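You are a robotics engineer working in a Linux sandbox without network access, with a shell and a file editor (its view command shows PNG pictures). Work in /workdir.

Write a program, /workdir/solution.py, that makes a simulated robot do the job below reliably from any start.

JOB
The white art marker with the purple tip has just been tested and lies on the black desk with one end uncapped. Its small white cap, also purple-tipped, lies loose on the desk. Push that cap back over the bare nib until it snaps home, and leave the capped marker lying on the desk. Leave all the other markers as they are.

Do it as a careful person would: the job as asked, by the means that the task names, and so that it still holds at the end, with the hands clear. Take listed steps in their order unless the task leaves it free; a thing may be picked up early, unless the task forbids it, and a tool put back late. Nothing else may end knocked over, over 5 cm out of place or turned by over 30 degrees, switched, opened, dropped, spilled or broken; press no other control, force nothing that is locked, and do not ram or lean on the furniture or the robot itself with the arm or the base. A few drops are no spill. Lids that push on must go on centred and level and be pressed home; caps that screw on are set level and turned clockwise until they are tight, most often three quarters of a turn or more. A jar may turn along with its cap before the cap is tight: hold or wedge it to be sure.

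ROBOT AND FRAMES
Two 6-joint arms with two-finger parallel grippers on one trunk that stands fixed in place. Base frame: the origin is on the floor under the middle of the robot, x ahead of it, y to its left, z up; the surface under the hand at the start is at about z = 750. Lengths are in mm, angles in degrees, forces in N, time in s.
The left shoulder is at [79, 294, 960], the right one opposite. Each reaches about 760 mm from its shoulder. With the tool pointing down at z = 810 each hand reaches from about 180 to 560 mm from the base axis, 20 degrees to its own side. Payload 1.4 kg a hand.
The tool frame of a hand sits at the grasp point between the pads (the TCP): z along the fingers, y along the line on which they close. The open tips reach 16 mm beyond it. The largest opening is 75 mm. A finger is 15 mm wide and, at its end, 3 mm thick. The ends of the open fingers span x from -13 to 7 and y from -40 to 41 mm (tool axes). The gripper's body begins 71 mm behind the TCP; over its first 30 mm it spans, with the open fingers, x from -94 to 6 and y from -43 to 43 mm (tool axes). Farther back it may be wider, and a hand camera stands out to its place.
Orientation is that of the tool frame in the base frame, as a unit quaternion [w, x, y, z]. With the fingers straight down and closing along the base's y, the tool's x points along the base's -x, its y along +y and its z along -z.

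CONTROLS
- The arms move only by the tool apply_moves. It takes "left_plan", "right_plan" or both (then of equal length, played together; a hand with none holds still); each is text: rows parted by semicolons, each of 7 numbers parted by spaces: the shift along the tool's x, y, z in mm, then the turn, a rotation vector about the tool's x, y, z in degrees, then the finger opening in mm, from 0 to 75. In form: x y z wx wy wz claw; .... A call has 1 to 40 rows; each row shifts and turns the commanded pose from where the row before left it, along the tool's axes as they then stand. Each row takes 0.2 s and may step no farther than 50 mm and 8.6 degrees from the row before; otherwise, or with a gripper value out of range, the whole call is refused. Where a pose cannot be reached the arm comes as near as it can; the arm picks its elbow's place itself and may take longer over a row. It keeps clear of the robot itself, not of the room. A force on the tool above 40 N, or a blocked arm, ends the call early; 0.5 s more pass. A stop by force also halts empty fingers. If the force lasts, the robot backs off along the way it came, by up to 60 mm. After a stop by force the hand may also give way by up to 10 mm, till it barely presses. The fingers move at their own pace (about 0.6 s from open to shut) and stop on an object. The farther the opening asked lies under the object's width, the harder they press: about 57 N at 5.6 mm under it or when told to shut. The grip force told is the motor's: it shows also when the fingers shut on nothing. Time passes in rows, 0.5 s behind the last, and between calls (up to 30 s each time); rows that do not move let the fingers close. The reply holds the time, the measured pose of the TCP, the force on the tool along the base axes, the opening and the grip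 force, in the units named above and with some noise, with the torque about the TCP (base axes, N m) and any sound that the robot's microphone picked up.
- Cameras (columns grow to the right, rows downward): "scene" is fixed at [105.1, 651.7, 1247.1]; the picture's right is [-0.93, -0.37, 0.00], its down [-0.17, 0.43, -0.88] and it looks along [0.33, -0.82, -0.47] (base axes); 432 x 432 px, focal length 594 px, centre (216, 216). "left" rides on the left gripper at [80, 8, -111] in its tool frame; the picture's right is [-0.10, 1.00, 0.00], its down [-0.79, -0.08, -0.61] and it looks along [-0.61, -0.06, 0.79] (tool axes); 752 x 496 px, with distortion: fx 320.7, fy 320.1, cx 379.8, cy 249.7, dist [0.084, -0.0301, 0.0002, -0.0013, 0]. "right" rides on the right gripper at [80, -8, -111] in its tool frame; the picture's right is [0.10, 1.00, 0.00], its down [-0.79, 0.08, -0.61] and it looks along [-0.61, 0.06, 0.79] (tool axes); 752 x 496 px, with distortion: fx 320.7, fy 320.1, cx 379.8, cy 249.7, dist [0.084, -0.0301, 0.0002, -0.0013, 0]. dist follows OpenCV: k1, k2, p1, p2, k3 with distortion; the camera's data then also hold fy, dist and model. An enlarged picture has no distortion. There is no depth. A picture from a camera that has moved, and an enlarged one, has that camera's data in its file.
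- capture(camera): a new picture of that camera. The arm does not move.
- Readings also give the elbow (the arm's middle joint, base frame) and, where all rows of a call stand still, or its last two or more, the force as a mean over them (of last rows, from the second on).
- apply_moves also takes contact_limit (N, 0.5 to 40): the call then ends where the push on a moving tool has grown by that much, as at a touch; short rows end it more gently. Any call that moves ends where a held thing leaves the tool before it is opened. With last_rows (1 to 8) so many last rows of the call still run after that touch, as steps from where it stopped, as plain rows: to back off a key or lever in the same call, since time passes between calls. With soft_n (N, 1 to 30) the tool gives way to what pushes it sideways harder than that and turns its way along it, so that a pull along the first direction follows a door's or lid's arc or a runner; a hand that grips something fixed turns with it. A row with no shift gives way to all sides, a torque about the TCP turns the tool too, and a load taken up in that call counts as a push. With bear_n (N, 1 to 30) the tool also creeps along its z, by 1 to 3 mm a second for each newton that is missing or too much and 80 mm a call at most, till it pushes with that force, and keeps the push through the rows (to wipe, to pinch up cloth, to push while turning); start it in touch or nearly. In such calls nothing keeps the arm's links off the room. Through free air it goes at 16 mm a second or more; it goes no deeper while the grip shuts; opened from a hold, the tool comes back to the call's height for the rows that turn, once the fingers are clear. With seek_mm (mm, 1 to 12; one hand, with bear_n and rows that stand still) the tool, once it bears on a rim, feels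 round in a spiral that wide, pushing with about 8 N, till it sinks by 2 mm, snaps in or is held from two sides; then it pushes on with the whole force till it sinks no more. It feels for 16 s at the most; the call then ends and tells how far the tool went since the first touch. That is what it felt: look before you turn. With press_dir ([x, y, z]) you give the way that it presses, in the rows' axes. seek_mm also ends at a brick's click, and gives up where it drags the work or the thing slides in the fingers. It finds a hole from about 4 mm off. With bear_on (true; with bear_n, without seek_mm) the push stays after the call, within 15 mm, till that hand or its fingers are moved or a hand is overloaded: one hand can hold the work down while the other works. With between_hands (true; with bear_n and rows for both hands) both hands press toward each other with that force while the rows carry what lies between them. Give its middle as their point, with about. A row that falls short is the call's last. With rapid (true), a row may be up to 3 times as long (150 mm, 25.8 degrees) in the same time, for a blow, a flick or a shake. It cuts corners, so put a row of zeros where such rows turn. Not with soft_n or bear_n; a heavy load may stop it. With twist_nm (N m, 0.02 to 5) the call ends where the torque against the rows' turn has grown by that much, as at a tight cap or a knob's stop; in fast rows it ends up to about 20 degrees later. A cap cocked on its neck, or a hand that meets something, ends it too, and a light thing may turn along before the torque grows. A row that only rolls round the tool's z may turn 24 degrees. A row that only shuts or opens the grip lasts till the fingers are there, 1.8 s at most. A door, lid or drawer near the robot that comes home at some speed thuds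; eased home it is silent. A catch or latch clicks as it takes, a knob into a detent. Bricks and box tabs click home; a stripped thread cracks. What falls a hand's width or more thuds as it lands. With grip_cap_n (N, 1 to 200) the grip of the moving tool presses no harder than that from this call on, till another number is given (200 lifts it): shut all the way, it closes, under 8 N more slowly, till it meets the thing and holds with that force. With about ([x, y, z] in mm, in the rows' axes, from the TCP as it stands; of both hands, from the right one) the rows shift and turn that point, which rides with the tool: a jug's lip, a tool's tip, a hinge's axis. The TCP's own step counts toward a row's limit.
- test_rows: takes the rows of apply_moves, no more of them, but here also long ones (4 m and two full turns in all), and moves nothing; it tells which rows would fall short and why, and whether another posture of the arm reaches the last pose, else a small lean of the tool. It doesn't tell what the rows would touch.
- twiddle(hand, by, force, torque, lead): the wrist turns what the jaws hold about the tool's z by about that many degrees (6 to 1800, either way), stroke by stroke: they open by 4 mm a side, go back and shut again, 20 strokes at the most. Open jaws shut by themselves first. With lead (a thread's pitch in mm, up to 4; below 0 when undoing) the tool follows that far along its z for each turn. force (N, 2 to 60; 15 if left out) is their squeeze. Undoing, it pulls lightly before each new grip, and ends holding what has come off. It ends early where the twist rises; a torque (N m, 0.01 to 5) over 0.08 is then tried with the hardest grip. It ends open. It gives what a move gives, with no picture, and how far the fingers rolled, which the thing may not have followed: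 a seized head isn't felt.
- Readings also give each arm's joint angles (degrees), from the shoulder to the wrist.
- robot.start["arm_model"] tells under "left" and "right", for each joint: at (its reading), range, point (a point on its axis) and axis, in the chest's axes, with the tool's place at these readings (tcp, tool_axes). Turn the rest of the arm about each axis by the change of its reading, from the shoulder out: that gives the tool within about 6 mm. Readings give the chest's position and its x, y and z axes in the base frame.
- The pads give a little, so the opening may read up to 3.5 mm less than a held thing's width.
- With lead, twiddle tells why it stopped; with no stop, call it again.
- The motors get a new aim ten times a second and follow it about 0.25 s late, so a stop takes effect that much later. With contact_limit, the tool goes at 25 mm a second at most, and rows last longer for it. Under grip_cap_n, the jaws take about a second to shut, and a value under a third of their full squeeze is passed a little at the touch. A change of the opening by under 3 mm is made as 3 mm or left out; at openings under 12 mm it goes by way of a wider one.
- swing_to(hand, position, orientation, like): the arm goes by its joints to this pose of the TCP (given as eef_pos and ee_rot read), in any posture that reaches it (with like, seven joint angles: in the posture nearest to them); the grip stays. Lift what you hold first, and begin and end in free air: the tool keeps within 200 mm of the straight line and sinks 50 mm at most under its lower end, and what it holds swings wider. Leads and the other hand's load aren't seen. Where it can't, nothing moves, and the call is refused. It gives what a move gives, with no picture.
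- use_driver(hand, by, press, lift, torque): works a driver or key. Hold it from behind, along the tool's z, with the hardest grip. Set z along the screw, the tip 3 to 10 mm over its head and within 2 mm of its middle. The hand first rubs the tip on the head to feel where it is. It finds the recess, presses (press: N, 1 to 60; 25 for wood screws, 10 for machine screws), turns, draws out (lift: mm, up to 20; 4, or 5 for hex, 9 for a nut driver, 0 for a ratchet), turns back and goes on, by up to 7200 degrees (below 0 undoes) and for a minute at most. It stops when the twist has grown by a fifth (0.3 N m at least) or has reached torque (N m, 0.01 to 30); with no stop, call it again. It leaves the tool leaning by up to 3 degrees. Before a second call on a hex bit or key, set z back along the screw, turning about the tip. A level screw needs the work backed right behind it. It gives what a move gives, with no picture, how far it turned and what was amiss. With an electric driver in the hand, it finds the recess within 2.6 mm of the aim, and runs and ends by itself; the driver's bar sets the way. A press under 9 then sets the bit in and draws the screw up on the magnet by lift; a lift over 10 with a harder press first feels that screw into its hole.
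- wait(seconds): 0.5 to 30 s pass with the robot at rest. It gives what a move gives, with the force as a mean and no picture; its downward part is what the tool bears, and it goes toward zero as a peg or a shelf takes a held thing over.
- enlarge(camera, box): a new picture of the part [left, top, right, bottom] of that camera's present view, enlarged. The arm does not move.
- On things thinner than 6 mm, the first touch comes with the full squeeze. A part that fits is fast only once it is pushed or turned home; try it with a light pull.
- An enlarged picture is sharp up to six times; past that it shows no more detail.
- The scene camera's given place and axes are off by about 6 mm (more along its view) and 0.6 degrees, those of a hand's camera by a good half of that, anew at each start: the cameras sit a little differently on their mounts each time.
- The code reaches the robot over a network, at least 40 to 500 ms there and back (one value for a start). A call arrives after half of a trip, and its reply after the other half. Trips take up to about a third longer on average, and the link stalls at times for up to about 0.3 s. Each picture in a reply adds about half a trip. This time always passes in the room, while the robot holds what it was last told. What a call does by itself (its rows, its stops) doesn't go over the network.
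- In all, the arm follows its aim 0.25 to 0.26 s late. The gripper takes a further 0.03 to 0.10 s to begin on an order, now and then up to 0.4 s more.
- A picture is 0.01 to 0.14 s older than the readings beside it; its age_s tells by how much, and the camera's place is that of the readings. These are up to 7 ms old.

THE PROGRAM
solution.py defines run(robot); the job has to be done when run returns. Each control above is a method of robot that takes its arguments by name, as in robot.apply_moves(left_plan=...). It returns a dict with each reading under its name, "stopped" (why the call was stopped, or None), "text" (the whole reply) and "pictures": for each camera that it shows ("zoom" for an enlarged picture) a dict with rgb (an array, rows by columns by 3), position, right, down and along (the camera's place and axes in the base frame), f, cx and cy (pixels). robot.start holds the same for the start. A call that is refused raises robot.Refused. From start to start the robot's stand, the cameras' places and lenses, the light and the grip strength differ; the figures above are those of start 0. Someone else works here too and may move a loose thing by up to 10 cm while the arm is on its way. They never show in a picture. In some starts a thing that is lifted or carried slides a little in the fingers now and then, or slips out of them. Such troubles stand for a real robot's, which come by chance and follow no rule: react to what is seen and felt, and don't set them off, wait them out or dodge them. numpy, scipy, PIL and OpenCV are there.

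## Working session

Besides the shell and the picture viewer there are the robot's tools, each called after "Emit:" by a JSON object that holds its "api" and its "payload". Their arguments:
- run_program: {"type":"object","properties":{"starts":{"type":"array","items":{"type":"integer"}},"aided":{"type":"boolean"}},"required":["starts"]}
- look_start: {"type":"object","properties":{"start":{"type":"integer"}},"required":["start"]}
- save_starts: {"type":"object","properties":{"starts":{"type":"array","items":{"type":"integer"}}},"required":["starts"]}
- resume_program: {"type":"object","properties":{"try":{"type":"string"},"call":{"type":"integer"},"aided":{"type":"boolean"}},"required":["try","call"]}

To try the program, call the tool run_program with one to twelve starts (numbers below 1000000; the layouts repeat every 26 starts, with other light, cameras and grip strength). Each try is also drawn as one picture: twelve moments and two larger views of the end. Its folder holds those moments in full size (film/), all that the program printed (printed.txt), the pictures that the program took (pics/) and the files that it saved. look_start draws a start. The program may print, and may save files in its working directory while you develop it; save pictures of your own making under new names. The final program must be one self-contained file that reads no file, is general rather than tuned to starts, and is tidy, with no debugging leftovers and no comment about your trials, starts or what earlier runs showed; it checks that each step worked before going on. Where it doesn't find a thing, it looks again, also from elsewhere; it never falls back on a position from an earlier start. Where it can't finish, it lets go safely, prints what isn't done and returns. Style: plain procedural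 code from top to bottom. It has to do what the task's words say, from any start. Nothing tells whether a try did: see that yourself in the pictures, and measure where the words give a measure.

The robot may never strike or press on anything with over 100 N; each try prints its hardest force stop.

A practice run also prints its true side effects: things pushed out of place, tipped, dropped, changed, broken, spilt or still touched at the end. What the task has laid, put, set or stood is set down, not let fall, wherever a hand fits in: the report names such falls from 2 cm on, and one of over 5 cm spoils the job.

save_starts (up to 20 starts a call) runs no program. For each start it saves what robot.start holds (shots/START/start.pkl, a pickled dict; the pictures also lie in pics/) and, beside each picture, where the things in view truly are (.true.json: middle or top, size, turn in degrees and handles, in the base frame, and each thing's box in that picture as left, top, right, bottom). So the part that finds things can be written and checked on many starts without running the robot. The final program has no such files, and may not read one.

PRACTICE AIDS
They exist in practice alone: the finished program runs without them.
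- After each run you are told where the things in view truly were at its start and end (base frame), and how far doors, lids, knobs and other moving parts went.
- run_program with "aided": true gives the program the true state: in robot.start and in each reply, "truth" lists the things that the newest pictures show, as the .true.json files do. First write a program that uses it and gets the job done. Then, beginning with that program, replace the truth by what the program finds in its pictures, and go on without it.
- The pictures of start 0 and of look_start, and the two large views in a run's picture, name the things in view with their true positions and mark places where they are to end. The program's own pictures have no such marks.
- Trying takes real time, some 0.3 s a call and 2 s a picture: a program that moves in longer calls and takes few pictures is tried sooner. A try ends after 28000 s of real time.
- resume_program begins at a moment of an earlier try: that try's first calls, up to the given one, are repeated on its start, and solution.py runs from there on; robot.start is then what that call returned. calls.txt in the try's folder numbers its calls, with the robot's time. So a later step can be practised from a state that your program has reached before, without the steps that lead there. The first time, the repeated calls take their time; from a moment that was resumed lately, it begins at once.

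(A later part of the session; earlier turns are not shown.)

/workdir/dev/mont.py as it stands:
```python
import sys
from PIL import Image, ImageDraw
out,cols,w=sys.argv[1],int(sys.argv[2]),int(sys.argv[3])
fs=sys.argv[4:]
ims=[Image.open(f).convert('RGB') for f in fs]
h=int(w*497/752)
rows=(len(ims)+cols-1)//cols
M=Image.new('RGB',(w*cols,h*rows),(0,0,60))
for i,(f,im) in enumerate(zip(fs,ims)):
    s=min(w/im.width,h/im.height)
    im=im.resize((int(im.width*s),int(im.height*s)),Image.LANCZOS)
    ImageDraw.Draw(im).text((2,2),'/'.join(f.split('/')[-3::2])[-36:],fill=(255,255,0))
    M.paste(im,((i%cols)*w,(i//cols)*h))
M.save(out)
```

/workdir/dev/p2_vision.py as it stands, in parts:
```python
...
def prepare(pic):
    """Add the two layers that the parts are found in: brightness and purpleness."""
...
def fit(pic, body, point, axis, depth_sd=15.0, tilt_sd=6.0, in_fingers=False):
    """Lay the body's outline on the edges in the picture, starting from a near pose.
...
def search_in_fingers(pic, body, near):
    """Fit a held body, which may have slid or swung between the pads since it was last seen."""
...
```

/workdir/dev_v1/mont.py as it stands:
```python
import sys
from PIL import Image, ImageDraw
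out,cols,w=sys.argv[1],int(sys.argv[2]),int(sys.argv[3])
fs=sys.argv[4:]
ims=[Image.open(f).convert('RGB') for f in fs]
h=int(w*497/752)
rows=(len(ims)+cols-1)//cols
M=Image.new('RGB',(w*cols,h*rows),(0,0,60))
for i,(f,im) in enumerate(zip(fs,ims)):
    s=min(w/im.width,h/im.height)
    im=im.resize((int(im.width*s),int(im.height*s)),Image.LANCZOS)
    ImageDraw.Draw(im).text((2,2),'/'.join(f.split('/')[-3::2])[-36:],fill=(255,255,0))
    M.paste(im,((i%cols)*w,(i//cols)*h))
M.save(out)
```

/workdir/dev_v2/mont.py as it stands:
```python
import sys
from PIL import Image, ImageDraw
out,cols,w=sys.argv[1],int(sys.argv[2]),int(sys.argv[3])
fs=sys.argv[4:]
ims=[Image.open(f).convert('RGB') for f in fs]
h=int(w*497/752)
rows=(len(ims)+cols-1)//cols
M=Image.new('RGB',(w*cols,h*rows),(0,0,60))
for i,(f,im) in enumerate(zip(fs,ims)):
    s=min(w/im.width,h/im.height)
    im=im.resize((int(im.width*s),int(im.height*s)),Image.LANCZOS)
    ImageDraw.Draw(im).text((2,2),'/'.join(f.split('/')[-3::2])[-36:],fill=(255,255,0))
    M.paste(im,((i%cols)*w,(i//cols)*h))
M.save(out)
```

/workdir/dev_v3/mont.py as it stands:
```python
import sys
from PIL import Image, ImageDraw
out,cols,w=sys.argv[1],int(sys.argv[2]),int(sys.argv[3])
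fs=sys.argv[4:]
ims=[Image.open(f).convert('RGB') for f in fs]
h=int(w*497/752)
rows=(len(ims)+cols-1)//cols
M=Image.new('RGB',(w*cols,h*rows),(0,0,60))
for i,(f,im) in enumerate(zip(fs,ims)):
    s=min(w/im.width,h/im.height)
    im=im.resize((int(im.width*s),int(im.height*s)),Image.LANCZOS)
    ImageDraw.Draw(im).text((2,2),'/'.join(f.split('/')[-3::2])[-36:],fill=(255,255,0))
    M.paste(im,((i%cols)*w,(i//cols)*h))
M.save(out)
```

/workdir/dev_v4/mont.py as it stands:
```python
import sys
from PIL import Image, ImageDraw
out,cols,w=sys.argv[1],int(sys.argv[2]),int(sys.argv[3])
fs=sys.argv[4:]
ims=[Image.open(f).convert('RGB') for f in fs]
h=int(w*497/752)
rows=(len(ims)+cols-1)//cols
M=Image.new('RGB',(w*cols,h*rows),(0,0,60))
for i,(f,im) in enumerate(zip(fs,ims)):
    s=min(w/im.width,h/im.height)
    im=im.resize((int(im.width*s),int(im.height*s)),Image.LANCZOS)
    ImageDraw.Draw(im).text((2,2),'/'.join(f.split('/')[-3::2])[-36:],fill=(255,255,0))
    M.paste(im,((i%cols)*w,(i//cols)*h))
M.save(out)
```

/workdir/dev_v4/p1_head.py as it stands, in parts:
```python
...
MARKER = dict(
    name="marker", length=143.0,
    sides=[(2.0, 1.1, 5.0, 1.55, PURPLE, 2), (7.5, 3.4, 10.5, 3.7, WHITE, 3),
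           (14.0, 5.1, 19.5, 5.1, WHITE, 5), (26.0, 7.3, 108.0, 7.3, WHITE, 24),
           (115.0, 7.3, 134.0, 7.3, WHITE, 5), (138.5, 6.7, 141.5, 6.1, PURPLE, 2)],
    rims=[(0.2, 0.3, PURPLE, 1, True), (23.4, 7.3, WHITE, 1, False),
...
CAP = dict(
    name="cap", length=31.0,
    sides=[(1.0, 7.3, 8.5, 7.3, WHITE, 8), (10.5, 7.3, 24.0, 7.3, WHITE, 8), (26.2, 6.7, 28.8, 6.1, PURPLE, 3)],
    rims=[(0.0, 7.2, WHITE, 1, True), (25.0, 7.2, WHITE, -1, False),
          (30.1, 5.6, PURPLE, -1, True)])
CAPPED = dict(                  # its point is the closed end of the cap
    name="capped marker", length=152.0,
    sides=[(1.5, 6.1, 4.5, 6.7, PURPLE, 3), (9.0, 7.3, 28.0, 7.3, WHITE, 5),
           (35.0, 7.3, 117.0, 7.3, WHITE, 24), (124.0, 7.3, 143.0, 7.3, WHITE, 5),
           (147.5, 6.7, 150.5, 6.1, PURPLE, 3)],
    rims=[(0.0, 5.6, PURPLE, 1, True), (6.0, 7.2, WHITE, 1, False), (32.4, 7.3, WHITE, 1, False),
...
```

```bash
cd /workdir; cat dev/p3_arm.py dev/p0_sab.py dev/p0_dbg.py
```

```text
# ---------------------------------------------------------------- arms

JOINT_LOW = np.array([-148, -88, 2, -88, 2, -118.0])
JOINT_HIGH = np.array([173, 118, 175, 88, 178, 118.0])
JOINT_STIFFNESS = np.array([80, 80, 80, 10, 10, 10.0])      # N m per radian
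JOINT_PLAY = np.array([0.2, 0.72, 0.4, 0.33, 0.3, 0.27])    # how far friction holds a joint back
UPPER_ARM, FOREARM, ELBOW_BEND, WRIST_LINK = 264.0, 252.2, 13.75, 74.0
WRIST = np.array([-44.0, 0.0, -166.4])                      # in the tool frame
HAND_HULL = np.array(
    [(x, y, z) for x in (-94, 6) for y in (-50, 50) for z in (-71, -101)]
    + [(100, y, z) for y in (-25, 25) for z in (-95, -135)]
    + [(-44 + 45 * np.cos(t), 55 * np.sin(t), z) for t in np.arange(8) * np.pi / 4 for z in (-150, -240)])
STAND_X, STAND_BOTTOM, STAND_TOP = 182.0, 845.0, 895.0      # the plate that carries the arms
SHUT, AJAR, OPEN = 0.0, 38.0, 75.0
THINNEST_GRIP, THICKEST_GRIP = 9.0, 18.0                    # openings that mean a part is held


class Setback(Exception):
    """A step did not work; the job goes on from whatever the hands then hold."""


def read_pose(reply, name):
    w, x, y, z = reply[name + "_ee_rot"]
    return np.array(reply[name + "_eef_pos"], float), Rotation.from_quat([x, y, z, w]).as_matrix()


def camera_axes(pic):
    return Rotation.from_matrix(np.c_[pic["right"], pic["down"], pic["along"]]).as_matrix()


def new_hand(robot, name):
    start = robot.start
    position, rotation = read_pose(start, name)
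    pic = start["pictures"][name]
    base = np.array(start["arm_model"][name]["point"][0]) + start["chest position"]
    return dict(
        robot=robot, name=name, sign=1 if name == "right" else -1,
        shoulder=np.array([base[0], base[1], start["chest position"][2]]),
        pose=(position, rotation), command=(position, rotation), claw=OPEN, opening=OPEN,
        sag=np.zeros(6), held=None, desk=DESK_Z,
        lens=pic, mount=rotation.T @ (pic["position"] - position),
        mount_axes=rotation.T @ camera_axes(pic), mount_error=np.zeros(3))


def joints_for(hand, position, rotation):
    sign, z = hand["sign"], rotation[:, 2]
    wrist = position + rotation @ WRIST - hand["shoulder"]
    yaw = np.degrees(np.arctan2(wrist[1], wrist[0]))
    ahead, normal = heading(yaw), heading(yaw + 90)
    link = unit(z - (z @ normal) * normal)
    span = wrist - WRIST_LINK * link - 20 * ahead
    reach = np.linalg.norm(span)
    elbow = np.arccos(np.clip((UPPER_ARM ** 2 + FOREARM ** 2 - reach ** 2) / (2 * UPPER_ARM * FOREARM), -1, 1))
    rise = np.arctan2(span[2], span @ ahead) + np.arcsin(FOREARM * np.sin(elbow) / reach)
    q2, q3 = 90 - np.degrees(rise), 180 - np.degrees(elbow) + ELBOW_BEND
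    pitch = np.degrees(np.arctan2(-link[2], link @ ahead))
    zero = np.cross(normal, link)
    roll = np.degrees(np.arctan2(np.cross(zero, rotation[:, 0]) @ z, zero @ rotation[:, 0]))
    return np.array([sign * yaw, q2, q3, pitch + 90 - q2 - q3,
                     90 - sign * np.degrees(np.arcsin(z @ normal)), sign * roll])


def pose_for(hand, q):
    sign = hand["sign"]
    yaw = sign * q[0]
    normal, link = heading(yaw + 90), heading(yaw, 90 - q[1] - q[2] - q[3])
    wrist = (hand["shoulder"] + 20 * heading(yaw) + UPPER_ARM * heading(yaw, 90 - q[1])
             + FOREARM * heading(yaw, 90 - q[1] - q[2] + ELBOW_BEND) + WRIST_LINK * link)
    swing = np.radians(sign * (90 - q[4]))
    z = np.cos(swing) * link + np.sin(swing) * normal
    x = turn(z, sign * q[5]) @ np.cross(normal, link)
    rotation = np.c_[x, np.cross(z, x), z]
    return wrist - rotation @ WRIST, rotation


def joint_room(hand, position, rotation):
    q = joints_for(hand, position, rotation)
    return min((q - JOINT_LOW).min(), (JOINT_HIGH - q).min(), q[2] - ELBOW_BEND - 15)


def desk_clearance(position, rotation):
    return (position + HAND_HULL @ rotation.T)[:, 2].min() - DESK_Z


def stand_clearance(position, rotation):
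    x, _, z = (position + HAND_HULL @ rotation.T).T
    return np.max([x - STAND_X, z - STAND_TOP, STAND_BOTTOM - z], 0).min()


def row_between(a, b, claw):
    return [*(a[1].T @ (b[0] - a[0])), *Rotation.from_matrix(a[1].T @ b[1]).as_rotvec(degrees=True), claw]


def note_readings(hand, reply):
    hand["pose"] = read_pose(reply, hand["name"])
    hand["opening"] = reply[hand["name"] + "_opening"]


def poses_along(hand, path):
    """The commanded pose and those of a joint path, with more between where a row would be too long."""
    poses, last = [hand["command"]], joints_for(hand, *hand["command"])
    for q in np.clip(path, JOINT_LOW + 1, JOINT_HIGH - 1):
        row = row_between(poses[-1], pose_for(hand, q), 0)
        length = max(np.linalg.norm(row[:3]) / 49, np.linalg.norm(row[3:]) / 8.5)
        parts = 1 if length < 1 else 1 + int(1.5 * length)
        poses += [pose_for(hand, step) for step in np.linspace(last, q, parts + 1)[1:]]
        last = q
    return poses


def send(*moves):
    """Play commanded joint paths together, given as (hand, path) pairs."""
    robot = moves[0][0]["robot"]
    sabotage(moves)  #D
    tracks = [(hand, poses_along(hand, path)) for hand, path in moves]
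    count = max(len(poses) for _, poses in tracks)
    text = ""
    for first in range(0, count - 1, 40):
        plans, ends = {}, []
        for hand, poses in tracks:
            poses = (poses + poses[-1:] * (count - len(poses)))[first:first + 41]
            rows = [row_between(a, b, hand["claw"]) for a, b in zip(poses, poses[1:])]
            plans[hand["name"] + "_plan"] = "; ".join(" ".join("%.4f" % v for v in row) for row in rows)
            ends.append(poses[-1])
        try:
            reply = robot.apply_moves(**plans)
        except robot.Refused as refusal:
            raise Setback("a move was refused: %s" % refusal)
        for (hand, _), end in zip(tracks, ends):
            note_readings(hand, reply)
            hand["command"] = hand["pose"] if reply["stopped"] else end
        dbg_reply(reply, moves)  #D
        if reply["stopped"]:
            raise Setback("a move was stopped: %s" % reply["stopped"])
        for hand, _ in tracks:
            if hand["held"] and hand["opening"] < THINNEST_GRIP:
                raise Setback("the %s has left the fingers" % hand["held"]["body"]["name"])
        text += reply["text"]
    return text


def follow(hand, path, learn=True):
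    """Move along a joint path. Each joint is led by as much as it sags and friction holds it
    back, and the sag is learnt from where the joints come to rest."""
    here = joints_for(hand, *hand["pose"])
    lead = np.clip(joints_for(hand, *hand["command"]) - here, hand["sag"] - JOINT_PLAY, hand["sag"] + JOINT_PLAY)
    commands = []
    for q in path:
        moving = np.abs(q - here) > 0.05
        lead = np.where(moving, hand["sag"] + JOINT_PLAY * np.sign(q - here), lead)
        here = np.where(moving, q, here)
        commands.append(q + lead)
    start = joints_for(hand, *hand["pose"])  #D
    send((hand, commands))
    dbg_joints(hand, [start] + path)  #D
    if learn:
        miss = np.clip(path[-1] - joints_for(hand, *hand["pose"]), -0.8, 0.8)
        hand["sag"] = np.clip(hand["sag"] + 0.55 * miss, -3, 3)


def eased(count):
    t = np.arange(1, count + 1) / count
    return t * t * (3 - 2 * t)


def line_to(hand, position, rotation, pace=25.0):
    """A joint path on which the tool goes straight, by at most pace mm a row."""
    start, first = hand["pose"]
    spin = Rotation.from_matrix(rotation @ first.T).as_rotvec()
    count = 1 + int(1.5 * max(np.linalg.norm(position - start) / pace, np.degrees(np.linalg.norm(spin)) / 5))
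    return [joints_for(hand, start + t * (position - start), Rotation.from_rotvec(t * spin).as_matrix() @ first)
            for t in eased(count)]


def arc_to(hand, position, rotation, lowest):
    """A joint path for a far move: the wrist turns the way that its joints allow, and on the
    way the tool stays above lowest and the hand off the desk."""
    first, last = joints_for(hand, *hand["pose"]), joints_for(hand, position, rotation)
    start = hand["pose"][0]
    count = 2 + int(1.5 * max(np.linalg.norm(position - start) / 30, np.linalg.norm((last - first)[3:]) / 5.5,
                              np.abs(last - first).max() / 5, (lowest - min(start[2], position[2])) / 15))
    path = []
    for t in eased(count):
        place, attitude = start + t * (position - start), pose_for(hand, first + t * (last - first))[1]
        needed = max(lowest, place[2] + 40 - desk_clearance(place, attitude))
        place[2] = max(place[2], min(needed, start[2] + 400 * t, position[2] + 400 * (1 - t)))
        path.append(joints_for(hand, place, attitude))
    return path


def go(hand, position, rotation, pace=25.0, learn=True):
    follow(hand, line_to(hand, position, rotation, pace), learn)


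def travel(hand, position, rotation, lowest=0.0):
    follow(hand, arc_to(hand, position, rotation, lowest))


def set_claw(hand, claw):
    hand["claw"] = claw
    send((hand, [joints_for(hand, *hand["command"])] * 3))


def grip_axes(way, camera_side, lean):
    """The tool's attitude when a part points along way, lean degrees from the fingers' direction
    toward the camera, and the camera sits on camera_side of the part's axis."""
    camera_side = unit(camera_side - (camera_side @ way) * way)
    return np.c_[camera_side, np.cross(way, camera_side), way] @ turn([0, 1, 0], -lean)


# ---------------------------------------------------------------- hand cameras

FINGERTIP = np.array([5.5, 1.65, 16.0])     # the corner that a camera sees, y from the pad's face


def camera_now(hand):
    position, rotation = hand["pose"]
    right, down, along = (rotation @ hand["mount_axes"]).T
    return dict(hand["lens"], position=position + rotation @ (hand["mount"] + hand["mount_error"]),
                right=right, down=down, along=along)


def take_picture(hand, points=None, margin=0.0):
    """A picture, enlarged around the points if given. It also tells where the tool was."""
    if points is None:
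        pic = hand["robot"].capture(camera=hand["name"])["pictures"][hand["name"]]
    else:
        lens = camera_now(hand)
        size = np.array(lens["rgb"].shape[1::-1])
        pixels = project(lens, np.array(points))
        pad = margin * lens["f"] / np.linalg.norm(np.array(points) - lens["position"], axis=1)[:, None]
        low = np.clip((pixels - pad).min(0), 0, size - 40)
        high = np.clip((pixels + pad).max(0), low + 40, size)
        box = [int(v) for v in (*low, *high)]
        pic = hand["robot"].enlarge(camera=hand["name"], box=box)["pictures"]["zoom"]
    rotation = camera_axes(pic) @ hand["mount_axes"].T
    tool = (pic["position"] - rotation @ hand["mount"], rotation)
    return prepare(dict(pic, position=pic["position"] + rotation @ hand["mount_error"], tool=tool))


def fingertip_pixels(pic):
    """The tips of the two fingers where they stand dark before a light background, or None."""
    grey = cv2.GaussianBlur(pic["layers"][WHITE], (0, 0), 1.0).clip(0, 255).astype(np.uint8)
    level, light = cv2.threshold(grey, 0, 1, cv2.THRESH_OTSU)
    _, labels, stats, _ = cv2.connectedComponentsWithStats(1 - light)
    height, width = grey.shape
    fingers = [i for i, (x, y, w, h, area) in enumerate(stats)
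               if i and y > 3 and y + h == height and h > 50 and w < width / 2]
    if len(fingers) != 2:
        return None
    tips = []
    for i in sorted(fingers, key=lambda i: stats[i, cv2.CC_STAT_LEFT]):
        rows, columns = np.nonzero(labels == i)
        end = rows < rows.min() + pic["f"] / 135
        tips.append([columns[end].mean() + 0.5, rows.min() + 0.5])
    return np.array(tips)


def calibrate_camera(hand):
    """Find where the camera really sits on the hand, from the open fingertips in its picture."""
    for pitch, azimuth in ((25, 0), (10, 15), (35, -20), (5, -10)):
        place = np.array([470.0, -230.0 * hand["sign"], 930.0])
        travel(hand, place, grip_axes(heading(azimuth, -pitch), -UP, 0))
        corners = FINGERTIP + [0, hand["opening"] / 2, 0]
        corners = corners * np.array([[1, -1, 1], [1, 1, 1]])
        pic = take_picture(hand, hand["pose"][0] + corners @ hand["pose"][1].T, 22.0)
        pixels = fingertip_pixels(pic)
        if pixels is None:
            continue
        position, rotation = pic["tool"]
        across = [np.eye(3) - np.outer(ray, ray) for ray in (sight_line(pic, p) @ rotation for p in pixels)]
        eye = np.linalg.solve(sum(across), sum(a @ c for a, c in zip(across, corners)))
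        log("calib", hand["name"], eye - hand["mount"], [np.linalg.norm(a @ (eye - c)) for a, c in zip(across, corners)])  #D
        if np.linalg.norm(eye - hand["mount"]) < 25 and np.linalg.norm(across[0] @ (eye - corners[0])) < 1.5:
            hand["mount_error"] = eye - hand["mount"]
            return
    print("The %s camera could not be checked against its fingers." % hand["name"])


SAB = dict(drop=None, count=0)
def sabotage(moves):
    hand = moves[0][0]
    if SAB["drop"] and hand["held"] and hand["held"]["body"]["name"] == SAB["drop"][0]:
        SAB["count"] += 1
        if SAB["count"] == SAB["drop"][1]:
            SAB["drop"] = None
            say("TEST DROP", hand["held"]["body"]["name"], hand["pose"][0])
            hand["robot"].apply_moves(**{hand["name"] + "_plan": "0 0 0 0 0 0 24; 0 0 0 0 0 0 24; 0 0 0 0 0 0 24; 0 0 0 0 0 0 24; 0 0 0 0 0 0 0"})
def scramble(job):
    if not SCENES:
        return
    left, right = job["hands"]
    rng = np.random.default_rng(int(abs(left["lens"]["position"].sum() * 1000 + left["lens"]["rgb"][::50, ::50].sum())))
    scene = SCENES[rng.integers(len(SCENES))]
    say("TEST SCENE", scene)
    if scene[0] == "drop":
        SAB["drop"] = (scene[1], scene[2][rng.integers(len(scene[2]))])
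        return
    if "marker" in scene:
        pick_up(job, left, MARKER, carrying_grips(MARKER))
        middle = job["home"]["point"] - 71 * job["home"]["axis"]
        for _ in range(500):
            place = middle + heading(rng.uniform(0, 360)) * rng.uniform(60, 100)
            axis = heading(rng.uniform(-TWIST, TWIST))
            f = dict(point=place + 71 * axis, axis=axis)
            if room_at(left, *resting_pose(left, place, axis, UP)) > 3 and all(distance_from(MARKER, f, n["point"]) > 28 for _, n in neighbours(job, MARKER)):
                break
        say("TEST marker to", place, axis)
        lay_down(job, left, place, axis)
    if "cap" in scene or "lying" in scene:
        pick_up(job, right, CAP, CAP_JOIN_GRIPS)
        here = held_pose(right)["point"]
        for _ in range(2000):
            place = here + heading(rng.uniform(0, 360)) * rng.uniform(50, 100)
            att = (-UP, heading(rng.uniform(0, 360))) if "cap" in scene else (heading(rng.uniform(0, 360)), UP)
            if room_at(right, *resting_pose(right, place, *att)) > 3 and all(distance_from(*n, place) > 35 for n in neighbours(job, CAP)):
                break
        say("TEST cap to", place, att)
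        lay_down(job, right, place, *att)
    for hand in job["hands"]:
        park(hand)
    job.update({"on desk": {}, "home": None})
np.set_printoptions(precision=2, suppress=True, linewidth=200, legacy="1.25")
DBG = dict(n=0, t=0.0, file=open("log.txt", "w"))
KNOWN = ("clock", "left_", "right_", "chest", "left joints", "right joints")
def log(*a):
    print(*a, file=DBG["file"], flush=True)
def dbg_reply(reply, moves):
    DBG["t"] = reply["clock"]
    extra = [l for l in reply["text"].split("\n") if not l.startswith(KNOWN)]
    for hand, path in moves:
        n = hand["name"]
        goal = pose_for(hand, path[-1])
        log("t=%.1f %s rows %d at %s cmd-off %s op %.1f/%.0f F %s" % (reply["clock"], n, len(path), hand["pose"][0], goal[0] - hand["pose"][0], reply[n + "_opening"], reply[n + "_grasp_force"], reply[n + "_wrist_force"]))
    if extra or reply["stopped"]:
        log("   !!", reply["stopped"], extra)
    if reply.get("truth"):
        log("   truth", [(t["name"][:6], t["centre"], t.get("yaw"), t.get("tilt")) for t in reply["truth"] if "purple" in t["name"] or "fine" in t["name"]])
def dbg_joints(hand, path):
    now = joints_for(hand, *hand["pose"])
    log("      J", hand["name"], "want", path[-1] - path[0], "miss", now - path[-1], "lead", joints_for(hand, *hand["command"]) - now, "sag", hand["sag"])
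def dbg_pic(tag, pic, items):
    DBG["n"] += 1
    im = overlay(pic, items)
    cv2.putText(im, "%d %s t=%.0f " % (DBG["n"], tag, DBG["t"]) + " ".join("%.2f" % f["support"] for _, f in items), (5, 490), 0, 0.9, (255, 255, 0), 2)
    cv2.imwrite("ov_%03d_%s.jpg" % (DBG["n"], tag), im[..., ::-1])
    import pickle
    pickle.dump(({k: v for k, v in pic.items() if k != "layers"}, [(b, {k: v for k, v in f.items() if k != "pic"}) for b, f in items]), open("pk_%03d_%s.pkl" % (DBG["n"], tag), "wb"))
    log("   pic", DBG["n"], tag, [(b["name"], "%.2f" % f["support"], np.round(f["point"], 1).tolist(), np.round(f["axis"], 2).tolist()) for b, f in items])
def say(*a):
    log("SAY", *a)
    print("t=%.0f" % DBG["t"], *a)
```

```bash
cd /workdir; ls runs | tail -20; ls runs/015_start36 | head -100; cat runs/015_start36/printed.txt
```

```text
013_start1001
013_start150004
013_start20502
013_start333305
013_start471106
013_start640007
013_start73003
013_start905008
014_start26
014_start27
014_start29
014_start30
014_start32
014_start33
015_start34
015_start35
015_start36
015_start37
015_start38
015_start39
calls.txt
film
film.png
log.txt
ov_001_survey.jpg
ov_002_close.jpg
ov_003_cap.jpg
ov_004_close.jpg
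ov_005_close.jpg
ov_006_close.jpg
ov_007_close.jpg
ov_008_inhand.jpg
ov_009_inhand.jpg
ov_010_close.jpg
ov_011_close.jpg
ov_012_close.jpg
ov_013_inhand.jpg
ov_014_survey.jpg
ov_015_cap.jpg
ov_016_close.jpg
ov_017_close.jpg
ov_018_close.jpg
ov_019_close.jpg
ov_020_inhand.jpg
ov_021_inhand.jpg
ov_022_inhand.jpg
ov_023_joint.jpg
ov_024_joint.jpg
ov_025_joint.jpg
ov_026_joint.jpg
ov_027_joint.jpg
ov_028_joint.jpg
ov_029_joint.jpg
ov_030_joint.jpg
ov_031_joint.jpg
ov_032_joint.jpg
ov_033_joint.jpg
ov_034_joint.jpg
ov_035_joint.jpg
ov_036_joint.jpg
ov_037_inhand.jpg
ov_038_check.jpg
ov_039_survey.jpg
ov_040_close.jpg
ov_041_close.jpg
ov_042_close.jpg
ov_043_close.jpg
ov_044_close.jpg
ov_045_inhand.jpg
ov_046_survey.jpg
ov_047_cap.jpg
ov_048_cap.jpg
ov_049_survey.jpg
ov_050_cap.jpg
ov_051_cap.jpg
ov_052_survey.jpg
ov_053_cap.jpg
ov_054_cap.jpg
ov_055_survey.jpg
ov_056_cap.jpg
ov_057_cap.jpg
ov_058_cap.jpg
ov_059_survey.jpg
ov_060_cap.jpg
ov_061_cap.jpg
ov_062_survey.jpg
ov_063_cap.jpg
ov_064_survey.jpg
ov_065_cap.jpg
ov_066_cap.jpg
ov_067_survey.jpg
ov_068_cap.jpg
ov_069_cap.jpg
ov_070_survey.jpg
ov_071_survey.jpg
ov_072_cap.jpg
ov_073_cap.jpg
ov_074_cap.jpg
ov_075_survey.jpg
ov_076_cap.jpg
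ov_077_cap.jpg
ov_078_survey.jpg
ov_079_survey.jpg
ov_080_cap.jpg
ov_081_cap.jpg
ov_082_survey.jpg
ov_083_cap.jpg
ov_084_survey.jpg
ov_085_survey.jpg
ov_086_cap.jpg
ov_087_cap.jpg
ov_088_cap.jpg
ov_089_survey.jpg
ov_090_cap.jpg
ov_091_cap.jpg
ov_092_survey.jpg
ov_093_survey.jpg
ov_094_cap.jpg
ov_095_cap.jpg
ov_096_survey.jpg
t=14 TEST SCENE ('drop', 'marker', (2, 3, 12, 14, 16))
t=129 TEST DROP marker [389.3 178.6 818.4]
t=142 Trying again: the cap has come off again.
t=152 Trying again: the marker has left the fingers.
t=233 Trying again: the cap was not found.
t=280 Trying again: the cap was not found.
t=323 Trying again: the cap was not found.
t=368 Trying again: the cap was not found.
t=417 Trying again: the cap was not found.
t=464 Trying again: the cap was not found.
t=513 Trying again: the cap was not found.
Not done: the cap is not on the marker.
```

```bash
cd /workdir; grep -v "^      J" runs/015_start36/log.txt | awk '/PRESS 4/ {p=1} p' | head -90 | cut -c1-260; python3 dev/mont.py /tmp/m.png 3 500 runs/015_start36/ov_03[5-9]*.jpg runs/015_start36/ov_04[0-5]*.jpg
```

```text
PRESS 4.0 travel 4.8
t=127.7 left rows 5 at [388.4 179.9 818. ] cmd-off [  6.77 -24.99  19.07] op 13.3/60 F [1.8, 6.4, -3.4]
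t=127.7 right rows 5 at [371.3 135.8 838.9] cmd-off [-13.8   10.49  -4.69] op 13.5/60 F [-2.3, -8.4, 4.8]
   truth [('purple', [380.0, 199.0, 794.0], 178.0, 67), ('fine e', [385.0, 143.0, 818.0], -176.0, 68)]
PRESS 8.0 travel 6.4
t=129.3 left rows 5 at [389.3 178.6 818.4] cmd-off [  9.55 -36.86  30.71] op 13.3/60 F [0.5, 9.2, -5.2]
t=129.3 right rows 5 at [371.8 136.9 838.5] cmd-off [-22.63  14.6   -5.42] op 13.5/60 F [-2.0, -12.1, 5.0]
   !! None ['heard: snap']
   truth [('purple', [381.0, 198.0, 794.0], 178.0, 67), ('fine e', [386.0, 143.0, 817.0], -177.0, 68)]
PRESS 12.0 travel 8.9
SAY TEST DROP marker [389.3 178.6 818.4]
t=137.7 left rows 5 at [386.7 162.2 831. ] cmd-off [ -0.12  20.54 -15.71] op 17.1/60 F [3.8, -5.8, 1.0]
t=137.7 right rows 5 at [367.9 140.7 836.6] cmd-off [ 5.96 -5.32 -0.12] op 13.5/60 F [0.5, 4.7, -0.6]
   truth [('purple', [372.0, 206.0, 792.0], 178.0, 67), ('fine e', [377.0, 151.0, 815.0], -176.0, 67)]
t=139.1 right rows 3 at [363.9 138.3 827.9] cmd-off [ 9.96 -2.92  8.58] op 38.4/0 F [-0.7, 3.8, -1.2]
   truth [('purple', [392.0, 211.0, 757.0], 11.0, 90), ('fine e', [404.0, 151.0, 757.0], 11.0, 90)]
t=141.7 right rows 10 at [361.4  96.2 853.8] cmd-off [ 13.94 -22.12  15.68] op 38.7/2 F [3.6, 21.9, -10.5]
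   truth [('purple', [392.0, 211.0, 757.0], 11.0, 90), ('fine e', [404.0, 151.0, 757.0], 11.0, 90)]
   pic 37 inhand [('capped marker', '0.03', [395.2, 94.7, 878.9], [0.21, -0.77, 0.6])]
   pic 38 check [('cap', '0.24', [386.3, 120.1, 860.0], [-0.58, 0.64, -0.5])]
SETBACK the cap has come off again
t=145.1 left rows 4 at [386.4 124.6 857.3] cmd-off [ 1.47  3.18 -1.73] op 16.9/60 F [2.6, 0.3, -1.0]
t=145.1 right rows 4 at [359.8  98.2 853.1] cmd-off [ 2.64 -5.11  1.31] op 38.5/0 F [0.1, 2.0, 0.1]
   truth [('purple', [392.0, 211.0, 757.0], 11.0, 90), ('fine e', [404.0, 151.0, 757.0], 11.0, 90)]
t=151.9 left rows 31 at [351.3 310.2 800.4] cmd-off [0.51 1.83 1.48] op 0.0/41 F [3.6, -1.0, -0.5]
   truth [('purple', [392.0, 211.0, 757.0], 11.0, 90), ('fine e', [404.0, 151.0, 757.0], 11.0, 90)]
SETBACK the marker has left the fingers
t=154.9 left rows 4 at [351.6 310.3 800.4] cmd-off [ 0.95 -0.18  0.8 ] op 0.0/41 F [-0.2, 0.2, 0.0]
t=154.9 right rows 4 at [365.4  94.7 854.8] cmd-off [ 0.85 -2.22  1.4 ] op 38.5/0 F [2.2, 1.3, -0.5]
   truth [('purple', [392.0, 211.0, 757.0], 11.0, 90), ('fine e', [404.0, 151.0, 757.0], 11.0, 90)]
t=156.3 left rows 3 at [351.4 310.5 800.7] cmd-off [ 1.15 -0.38  0.5 ] op 37.9/0 F [-2.6, -0.4, -0.9]
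   truth [('purple', [392.0, 211.0, 757.0], 11.0, 90), ('fine e', [404.0, 151.0, 757.0], 11.0, 90)]
t=158.2 left rows 6 at [352.1 310.6 860.6] cmd-off [ 2.81 -0.48  5.61] op 37.9/0 F [0.4, -0.4, -2.3]
   truth [('purple', [392.0, 211.0, 757.0], 11.0, 90), ('fine e', [404.0, 151.0, 757.0], 11.0, 90)]
t=166.2 right rows 37 at [ 345.6 -310.7  906.5] cmd-off [ 2.   -3.03 -0.03] op 38.5/0 F [-3.7, 0.8, -1.0]
   truth [('purple', [392.0, 211.0, 757.0], 11.0, 90), ('fine e', [404.0, 151.0, 757.0], 11.0, 90)]
t=169.1 left rows 11 at [335.2 129.8 924.3] cmd-off [ 0.13 -0.78 -0.7 ] op 75.0/0 F [-2.4, 2.7, -1.3]
   truth [('purple', [392.0, 211.0, 757.0], 11.0, 90), ('fine e', [404.0, 151.0, 757.0], 11.0, 90)]
   pic 39 survey [('marker', '0.75', [352.6, 279.1, 776.6], [-0.27, 0.96, 0.09]), ('marker', '0.71', [390.7, 144.9, 764.3], [0.22, -0.97, 0.01])]
   pic 40 close [('marker', '0.73', [352.0, 278.0, 777.6], [-0.3, 0.95, 0.14])]
   grip left marker (0, 1, 90.0, 47.0, None)
t=175.4 left rows 26 at [365.6 236.1 836.9] cmd-off [-0.84  0.22 -5.03] op 37.9/0 F [0.2, 0.0, 2.3]
   truth [('purple', [392.0, 211.0, 757.0], 11.0, 90), ('fine e', [404.0, 151.0, 757.0], 11.0, 90)]
   pic 41 close [('marker', '0.68', [368.6, 289.3, 764.1], [-0.24, 0.97, 0.01])]
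   grasp miss 27 [ 3.1  15.95 63.83  0.04 -0.32  3.36  0.  ]
t=178.1 left rows 6 at [379.2 243.9 799.2] cmd-off [-1.37 -0.11 -4.05] op 37.9/0 F [-1.2, -1.9, 2.4]
   truth [('purple', [392.0, 211.0, 757.0], 11.0, 90), ('fine e', [404.0, 151.0, 757.0], 11.0, 90)]
   pic 42 close [('marker', '0.67', [372.0, 289.0, 759.0], [-0.24, 0.97, -0.01])]
   grasp miss 0 [-0.88  4.01 30.21 -0.27  0.21  0.32  0.  ]
t=179.7 left rows 4 at [382.9 244.5 769.1] cmd-off [-1.31  0.71 -4.16] op 37.9/0 F [-0.6, -0.1, 2.4]
   truth [('purple', [392.0, 211.0, 757.0], 11.0, 90), ('fine e', [404.0, 151.0, 757.0], 11.0, 90)]
   pic 43 close [('marker', '0.60', [373.8, 289.2, 756.2], [-0.24, 0.97, -0.02])]
   grasp miss 0 [-0.89  1.92  2.44 -0.23 -0.11 -0.09  0.  ]
t=180.8 left rows 1 at [385.8 243.9 766.8] cmd-off [ 2.6  -0.71 -1.96] op 37.9/0 F [-4.0, -0.2, 0.4]
   truth [('purple', [392.0, 211.0, 757.0], 11.0, 90), ('fine e', [404.0, 151.0, 757.0], 11.0, 90)]
   pic 44 close [('marker', '0.61', [374.4, 288.7, 755.4], [-0.24, 0.97, -0.02])]
   grasp miss 0 [-0.27 -0.27  0.79  0.    0.   -0.01  0.  ]
t=182.4 left rows 3 at [389.2 242.9 766.5] cmd-off [-0.8   0.29 -1.66] op 13.3/60 F [-0.4, -1.2, 0.6]
   truth [('purple', [396.0, 211.0, 757.0], 11.0, 90), ('fine e', [408.0, 152.0, 757.0], 11.0, 90)]
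   held left [48.08 -0.   10.76] [ 1.   -0.    0.02] lean 89.0
t=184.1 left rows 5 at [390.5 242.3 796.5] cmd-off [ 3.46 -0.87  6.49] op 13.3/60 F [0.6, -0.4, -2.4]
   truth [('purple', [398.0, 211.0, 786.0], 11.0, 90), ('fine e', [409.0, 152.0, 786.0], 11.0, 90)]
   pic 45 inhand [('marker', '0.50', [379.3, 288.9, 785.5], [-0.24, 0.97, -0.02])]
t=186.2 left rows 6 at [350.  308.6 804.6] cmd-off [1.53 0.55 1.39] op 13.3/60 F [3.0, -1.8, -1.3]
   truth [('purple', [357.0, 279.0, 795.0], 12.0, 90), ('fine e', [368.0, 220.0, 794.0], 11.0, 91)]
t=190.0 right rows 16 at [359.4 -30.5 926.1] cmd-off [ 0.88 -0.55 -2.78] op 75.0/0 F [-5.0, -5.1, -1.0]
   truth [('purple', [357.0, 279.0, 795.0], 12.0, 90), ('fine e', [368.0, 220.0, 794.0], 11.0, 91)]
   pic 46 survey []
   pic 47 cap [('cap', '0.94', [360.3, 242.5, 811.9], [-0.17, 0.99, 0.01])]
   pic 48 cap [('cap', '1.00', [360.8, 244.4, 810.6], [-0.18, 0.98, 0.03])]
t=197.9 right rows 10 at [449.5 -21.9 921.9] cmd-off [ 2.62 -2.36 -3.2 ] op 75.0/0 F [-1.7, -0.5, 0.5]
   truth [('purple', [357.0, 279.0, 795.0], 12.0, 90), ('fine e', [368.0, 220.0, 794.0], 12.0, 91)]
   pic 49 survey []
   pic 50 cap [('cap', '0.37', [364.1, 218.7, 746.6], [-0.16, 0.98, -0.08])]
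   pic 51 cap [('cap', '0.40', [388.7, 306.2, 719.7], [0.28, -0.0, -0.96])]
t=206.0 right rows 9 at [331.3   3.3 926.6] cmd-off [-1.51 -2.06 -2.5 ] op 75.0/0 F [1.5, 2.5, 1.2]
   truth [('purple', [357.0, 280.0, 795.0], 12.0, 91), ('fine e', [368.0, 220.0, 794.0], 12.0, 91)]
   pic 52 survey []
   pic 53 cap [('cap', '0.33', [174.3, 115.1, 784.7], [0.34, 0.1, 0.94])]
   pic 54 cap [('cap', '0.29', [182.0, 124.3, 792.2], [1.0, 0.01, 0.01])]
t=214.3 right rows 12 at [254.8 -11.2 925.4] cmd-off [ 0.28 -0.35  2.86] op 75.0/0 F [0.5, 0.4, -1.7]
   truth [('purple', [357.0, 280.0, 795.0], 12.0, 91), ('fine e', [368.0, 221.0, 794.0], 12.0, 91)]
   pic 55 survey []
   pic 56 cap [('cap', '0.33', [146.5, 181.2, 735.8], [-1.0, 0.0, 0.01])]
   pic 57 cap [('cap', '0.26', [164.3, 176.7, 738.9], [-0.01, -0.0, -1.0])]
   pic 58 cap [('cap', '0.22', [160.6, 203.2, 786.1], [-0.08, -0.0, -1.0])]
t=225.4 right rows 12 at [ 337.6 -200.9  924.2] cmd-off [ 2.49 -0.57 -0.36] op 75.0/0 F [-4.2, -0.1, -1.1]
   truth [('purple', [357.0, 280.0, 795.0], 12.0, 91), ('fine e', [368.0, 221.0, 794.0], 12.0, 91)]
   pic 59 survey []
   pic 60 cap [('cap', '0.32', [452.4, -308.3, 794.7], [1.0, -0.02, -0.01])]
```

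View /tmp/m.png

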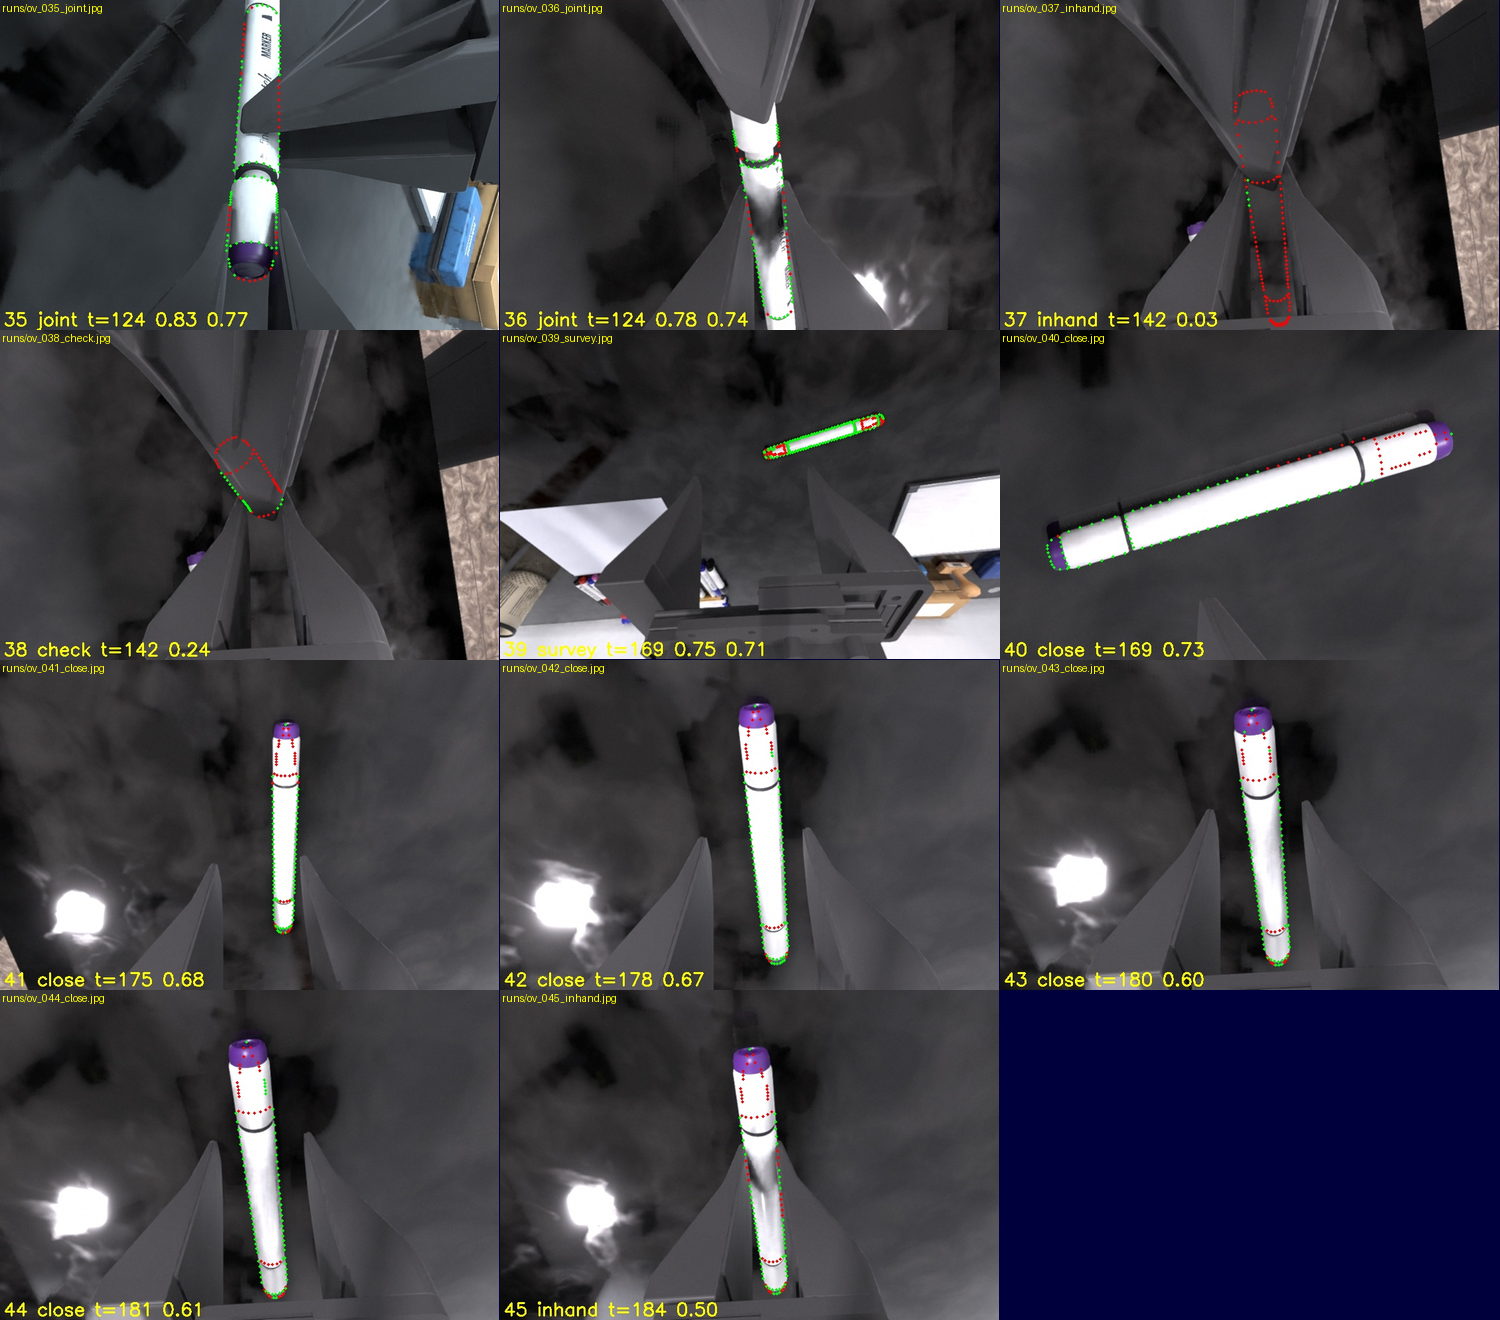

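```bash
cd /workdir; cat > dev/t_rival.py <<'EOF'
import glob, pickle, sys
exec(open('/workdir/dev/p1_head.py').read()); exec(open('/workdir/dev/p2_vision.py').read())
def load(f):
    pic, items = pickle.load(open(f,'rb')); return prepare(pic), items
res = {}
for d in sorted(glob.glob('runs/013_*'))+sorted(glob.glob('runs/014_*')):
    for f in sorted(glob.glob(d+'/pk_*_close.pkl')+glob.glob(d+'/pk_*_inhand.pkl')):
        pic, items = load(f)
        b, found = items[0]
        if b['name']=='cap': continue
        body = MARKER if b['name']=='marker' else CAPPED
        other = CAPPED if body is MARKER else MARKER
        p = found['point'] + (other['length']-body['length'])*found['axis']
        r = fit(pic, other, p, found['axis'], 2.0, 2.0)
        # the cap alone, where it would sit
        tip = found['point'] + (CAPPED['length']-body['length'])*found['axis']
        c = fit(pic, CAP, tip - CAP['length']*found['axis'], -found['axis'], 2.0, 2.0)
        res.setdefault((b['name'], f.split('_')[-1]), []).append((found['support'], r['support'], c['support']))
np.set_printoptions(precision=2, suppress=True, linewidth=200)
for k, v in res.items():
    v = np.array(v); print(k, len(v), 'own', v[:,0].min().round(2), v[:,0].max().round(2), 'rival', v[:,1].min().round(2), v[:,1].max().round(2), 'own-rival min', (v[:,0]-v[:,1]).min().round(2), 'cap', v[:,2].min().round(2), v[:,2].max().round(2))
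EOF
python3 dev/t_rival.py
```

```text
('marker', 'close.pkl') 108 own 0.7 0.94 rival 0.56 0.71 own-rival min 0.07 cap 0.17 0.42
('marker', 'inhand.pkl') 64 own 0.63 0.88 rival 0.47 0.66 own-rival min 0.05 cap 0.11 0.44
('capped marker', 'inhand.pkl') 56 own 0.69 0.87 rival 0.53 0.73 own-rival min 0.1 cap 0.48 0.98
('capped marker', 'close.pkl') 57 own 0.73 0.94 rival 0.58 0.78 own-rival min 0.08 cap 0.48 0.83
```

```bash
cd /workdir; cat > dev/t_rival2.py <<'EOF'
import glob, pickle, sys
exec(open('/workdir/dev/p1_head.py').read()); exec(open('/workdir/dev/p2_vision.py').read())
def load(f):
    pic, items = pickle.load(open(f,'rb')); return prepare(pic), items
res = {}
for d in sorted(glob.glob('runs/013_*'))+sorted(glob.glob('runs/014_*')):
    for f in sorted(glob.glob(d+'/pk_*_inhand.pkl')):
        pic, items = load(f)
        b, found = items[0]
        if b['name']=='cap': continue
        body = MARKER if b['name']=='marker' else CAPPED
        tip = found['point'] + (CAPPED['length']-body['length'])*found['axis']
        capped = search_in_fingers(pic, CAPPED, dict(point=tip, axis=found['axis']))
        point = capped["point"] + (MARKER["length"] - CAPPED["length"]) * capped["axis"]
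        bare = search_in_fingers(pic, MARKER, dict(point=point, axis=capped["axis"]))
        bare2 = fit(pic, MARKER, tip-9*found['axis'], found['axis'], 1.5, 2.0, True)
        res.setdefault(b['name'], []).append((capped['support'], bare['support'], bare2['support']))
np.set_printoptions(precision=2, suppress=True, linewidth=200)
for k, v in res.items():
    v = np.array(v); print(k, len(v)); print(np.sort(v[:,0]-v[:,1])); print(np.sort(v[:,0]-v[:,2]))
EOF
python3 dev/t_rival2.py
```

```text
marker 64
[-0.29 -0.29 -0.29 -0.29 -0.29 -0.28 -0.28 -0.28 -0.28 -0.28 -0.27 -0.27 -0.27 -0.26 -0.26 -0.26 -0.26 -0.26 -0.26 -0.25 -0.25 -0.25 -0.25 -0.24 -0.24 -0.24 -0.24 -0.24 -0.24 -0.23 -0.23 -0.23 -0.22
 -0.22 -0.22 -0.21 -0.17 -0.17 -0.17 -0.16 -0.16 -0.15 -0.15 -0.13 -0.13 -0.12 -0.12 -0.12 -0.12 -0.12 -0.11 -0.11 -0.11 -0.11 -0.11 -0.1  -0.1  -0.1  -0.1  -0.09 -0.09 -0.09 -0.08 -0.08]
[-0.29 -0.29 -0.29 -0.29 -0.29 -0.28 -0.28 -0.28 -0.28 -0.28 -0.27 -0.27 -0.27 -0.26 -0.26 -0.26 -0.26 -0.26 -0.26 -0.26 -0.25 -0.25 -0.25 -0.24 -0.24 -0.24 -0.24 -0.24 -0.23 -0.23 -0.23 -0.23 -0.22
 -0.22 -0.22 -0.2  -0.17 -0.17 -0.17 -0.16 -0.15 -0.15 -0.13 -0.13 -0.13 -0.13 -0.12 -0.12 -0.12 -0.12 -0.12 -0.11 -0.11 -0.11 -0.11 -0.11 -0.1  -0.1  -0.1  -0.1  -0.1  -0.09 -0.09 -0.09]
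capped marker 56
[0.03 0.12 0.12 0.13 0.13 0.13 0.14 0.14 0.14 0.14 0.14 0.14 0.14 0.15 0.15 0.15 0.15 0.15 0.15 0.15 0.15 0.16 0.16 0.16 0.16 0.16 0.16 0.16 0.16 0.16 0.16 0.17 0.17 0.17 0.17 0.17 0.17 0.18 0.18
 0.18 0.18 0.18 0.18 0.18 0.18 0.19 0.19 0.19 0.19 0.19 0.2  0.2  0.21 0.21 0.22 0.23]
[0.11 0.12 0.12 0.13 0.13 0.14 0.14 0.14 0.14 0.14 0.14 0.14 0.14 0.15 0.15 0.15 0.15 0.15 0.15 0.15 0.16 0.16 0.16 0.16 0.16 0.16 0.16 0.16 0.16 0.17 0.17 0.17 0.17 0.17 0.17 0.18 0.18 0.18 0.18
 0.18 0.18 0.19 0.19 0.19 0.19 0.19 0.19 0.19 0.2  0.2  0.2  0.2  0.21 0.21 0.21 0.24]
```

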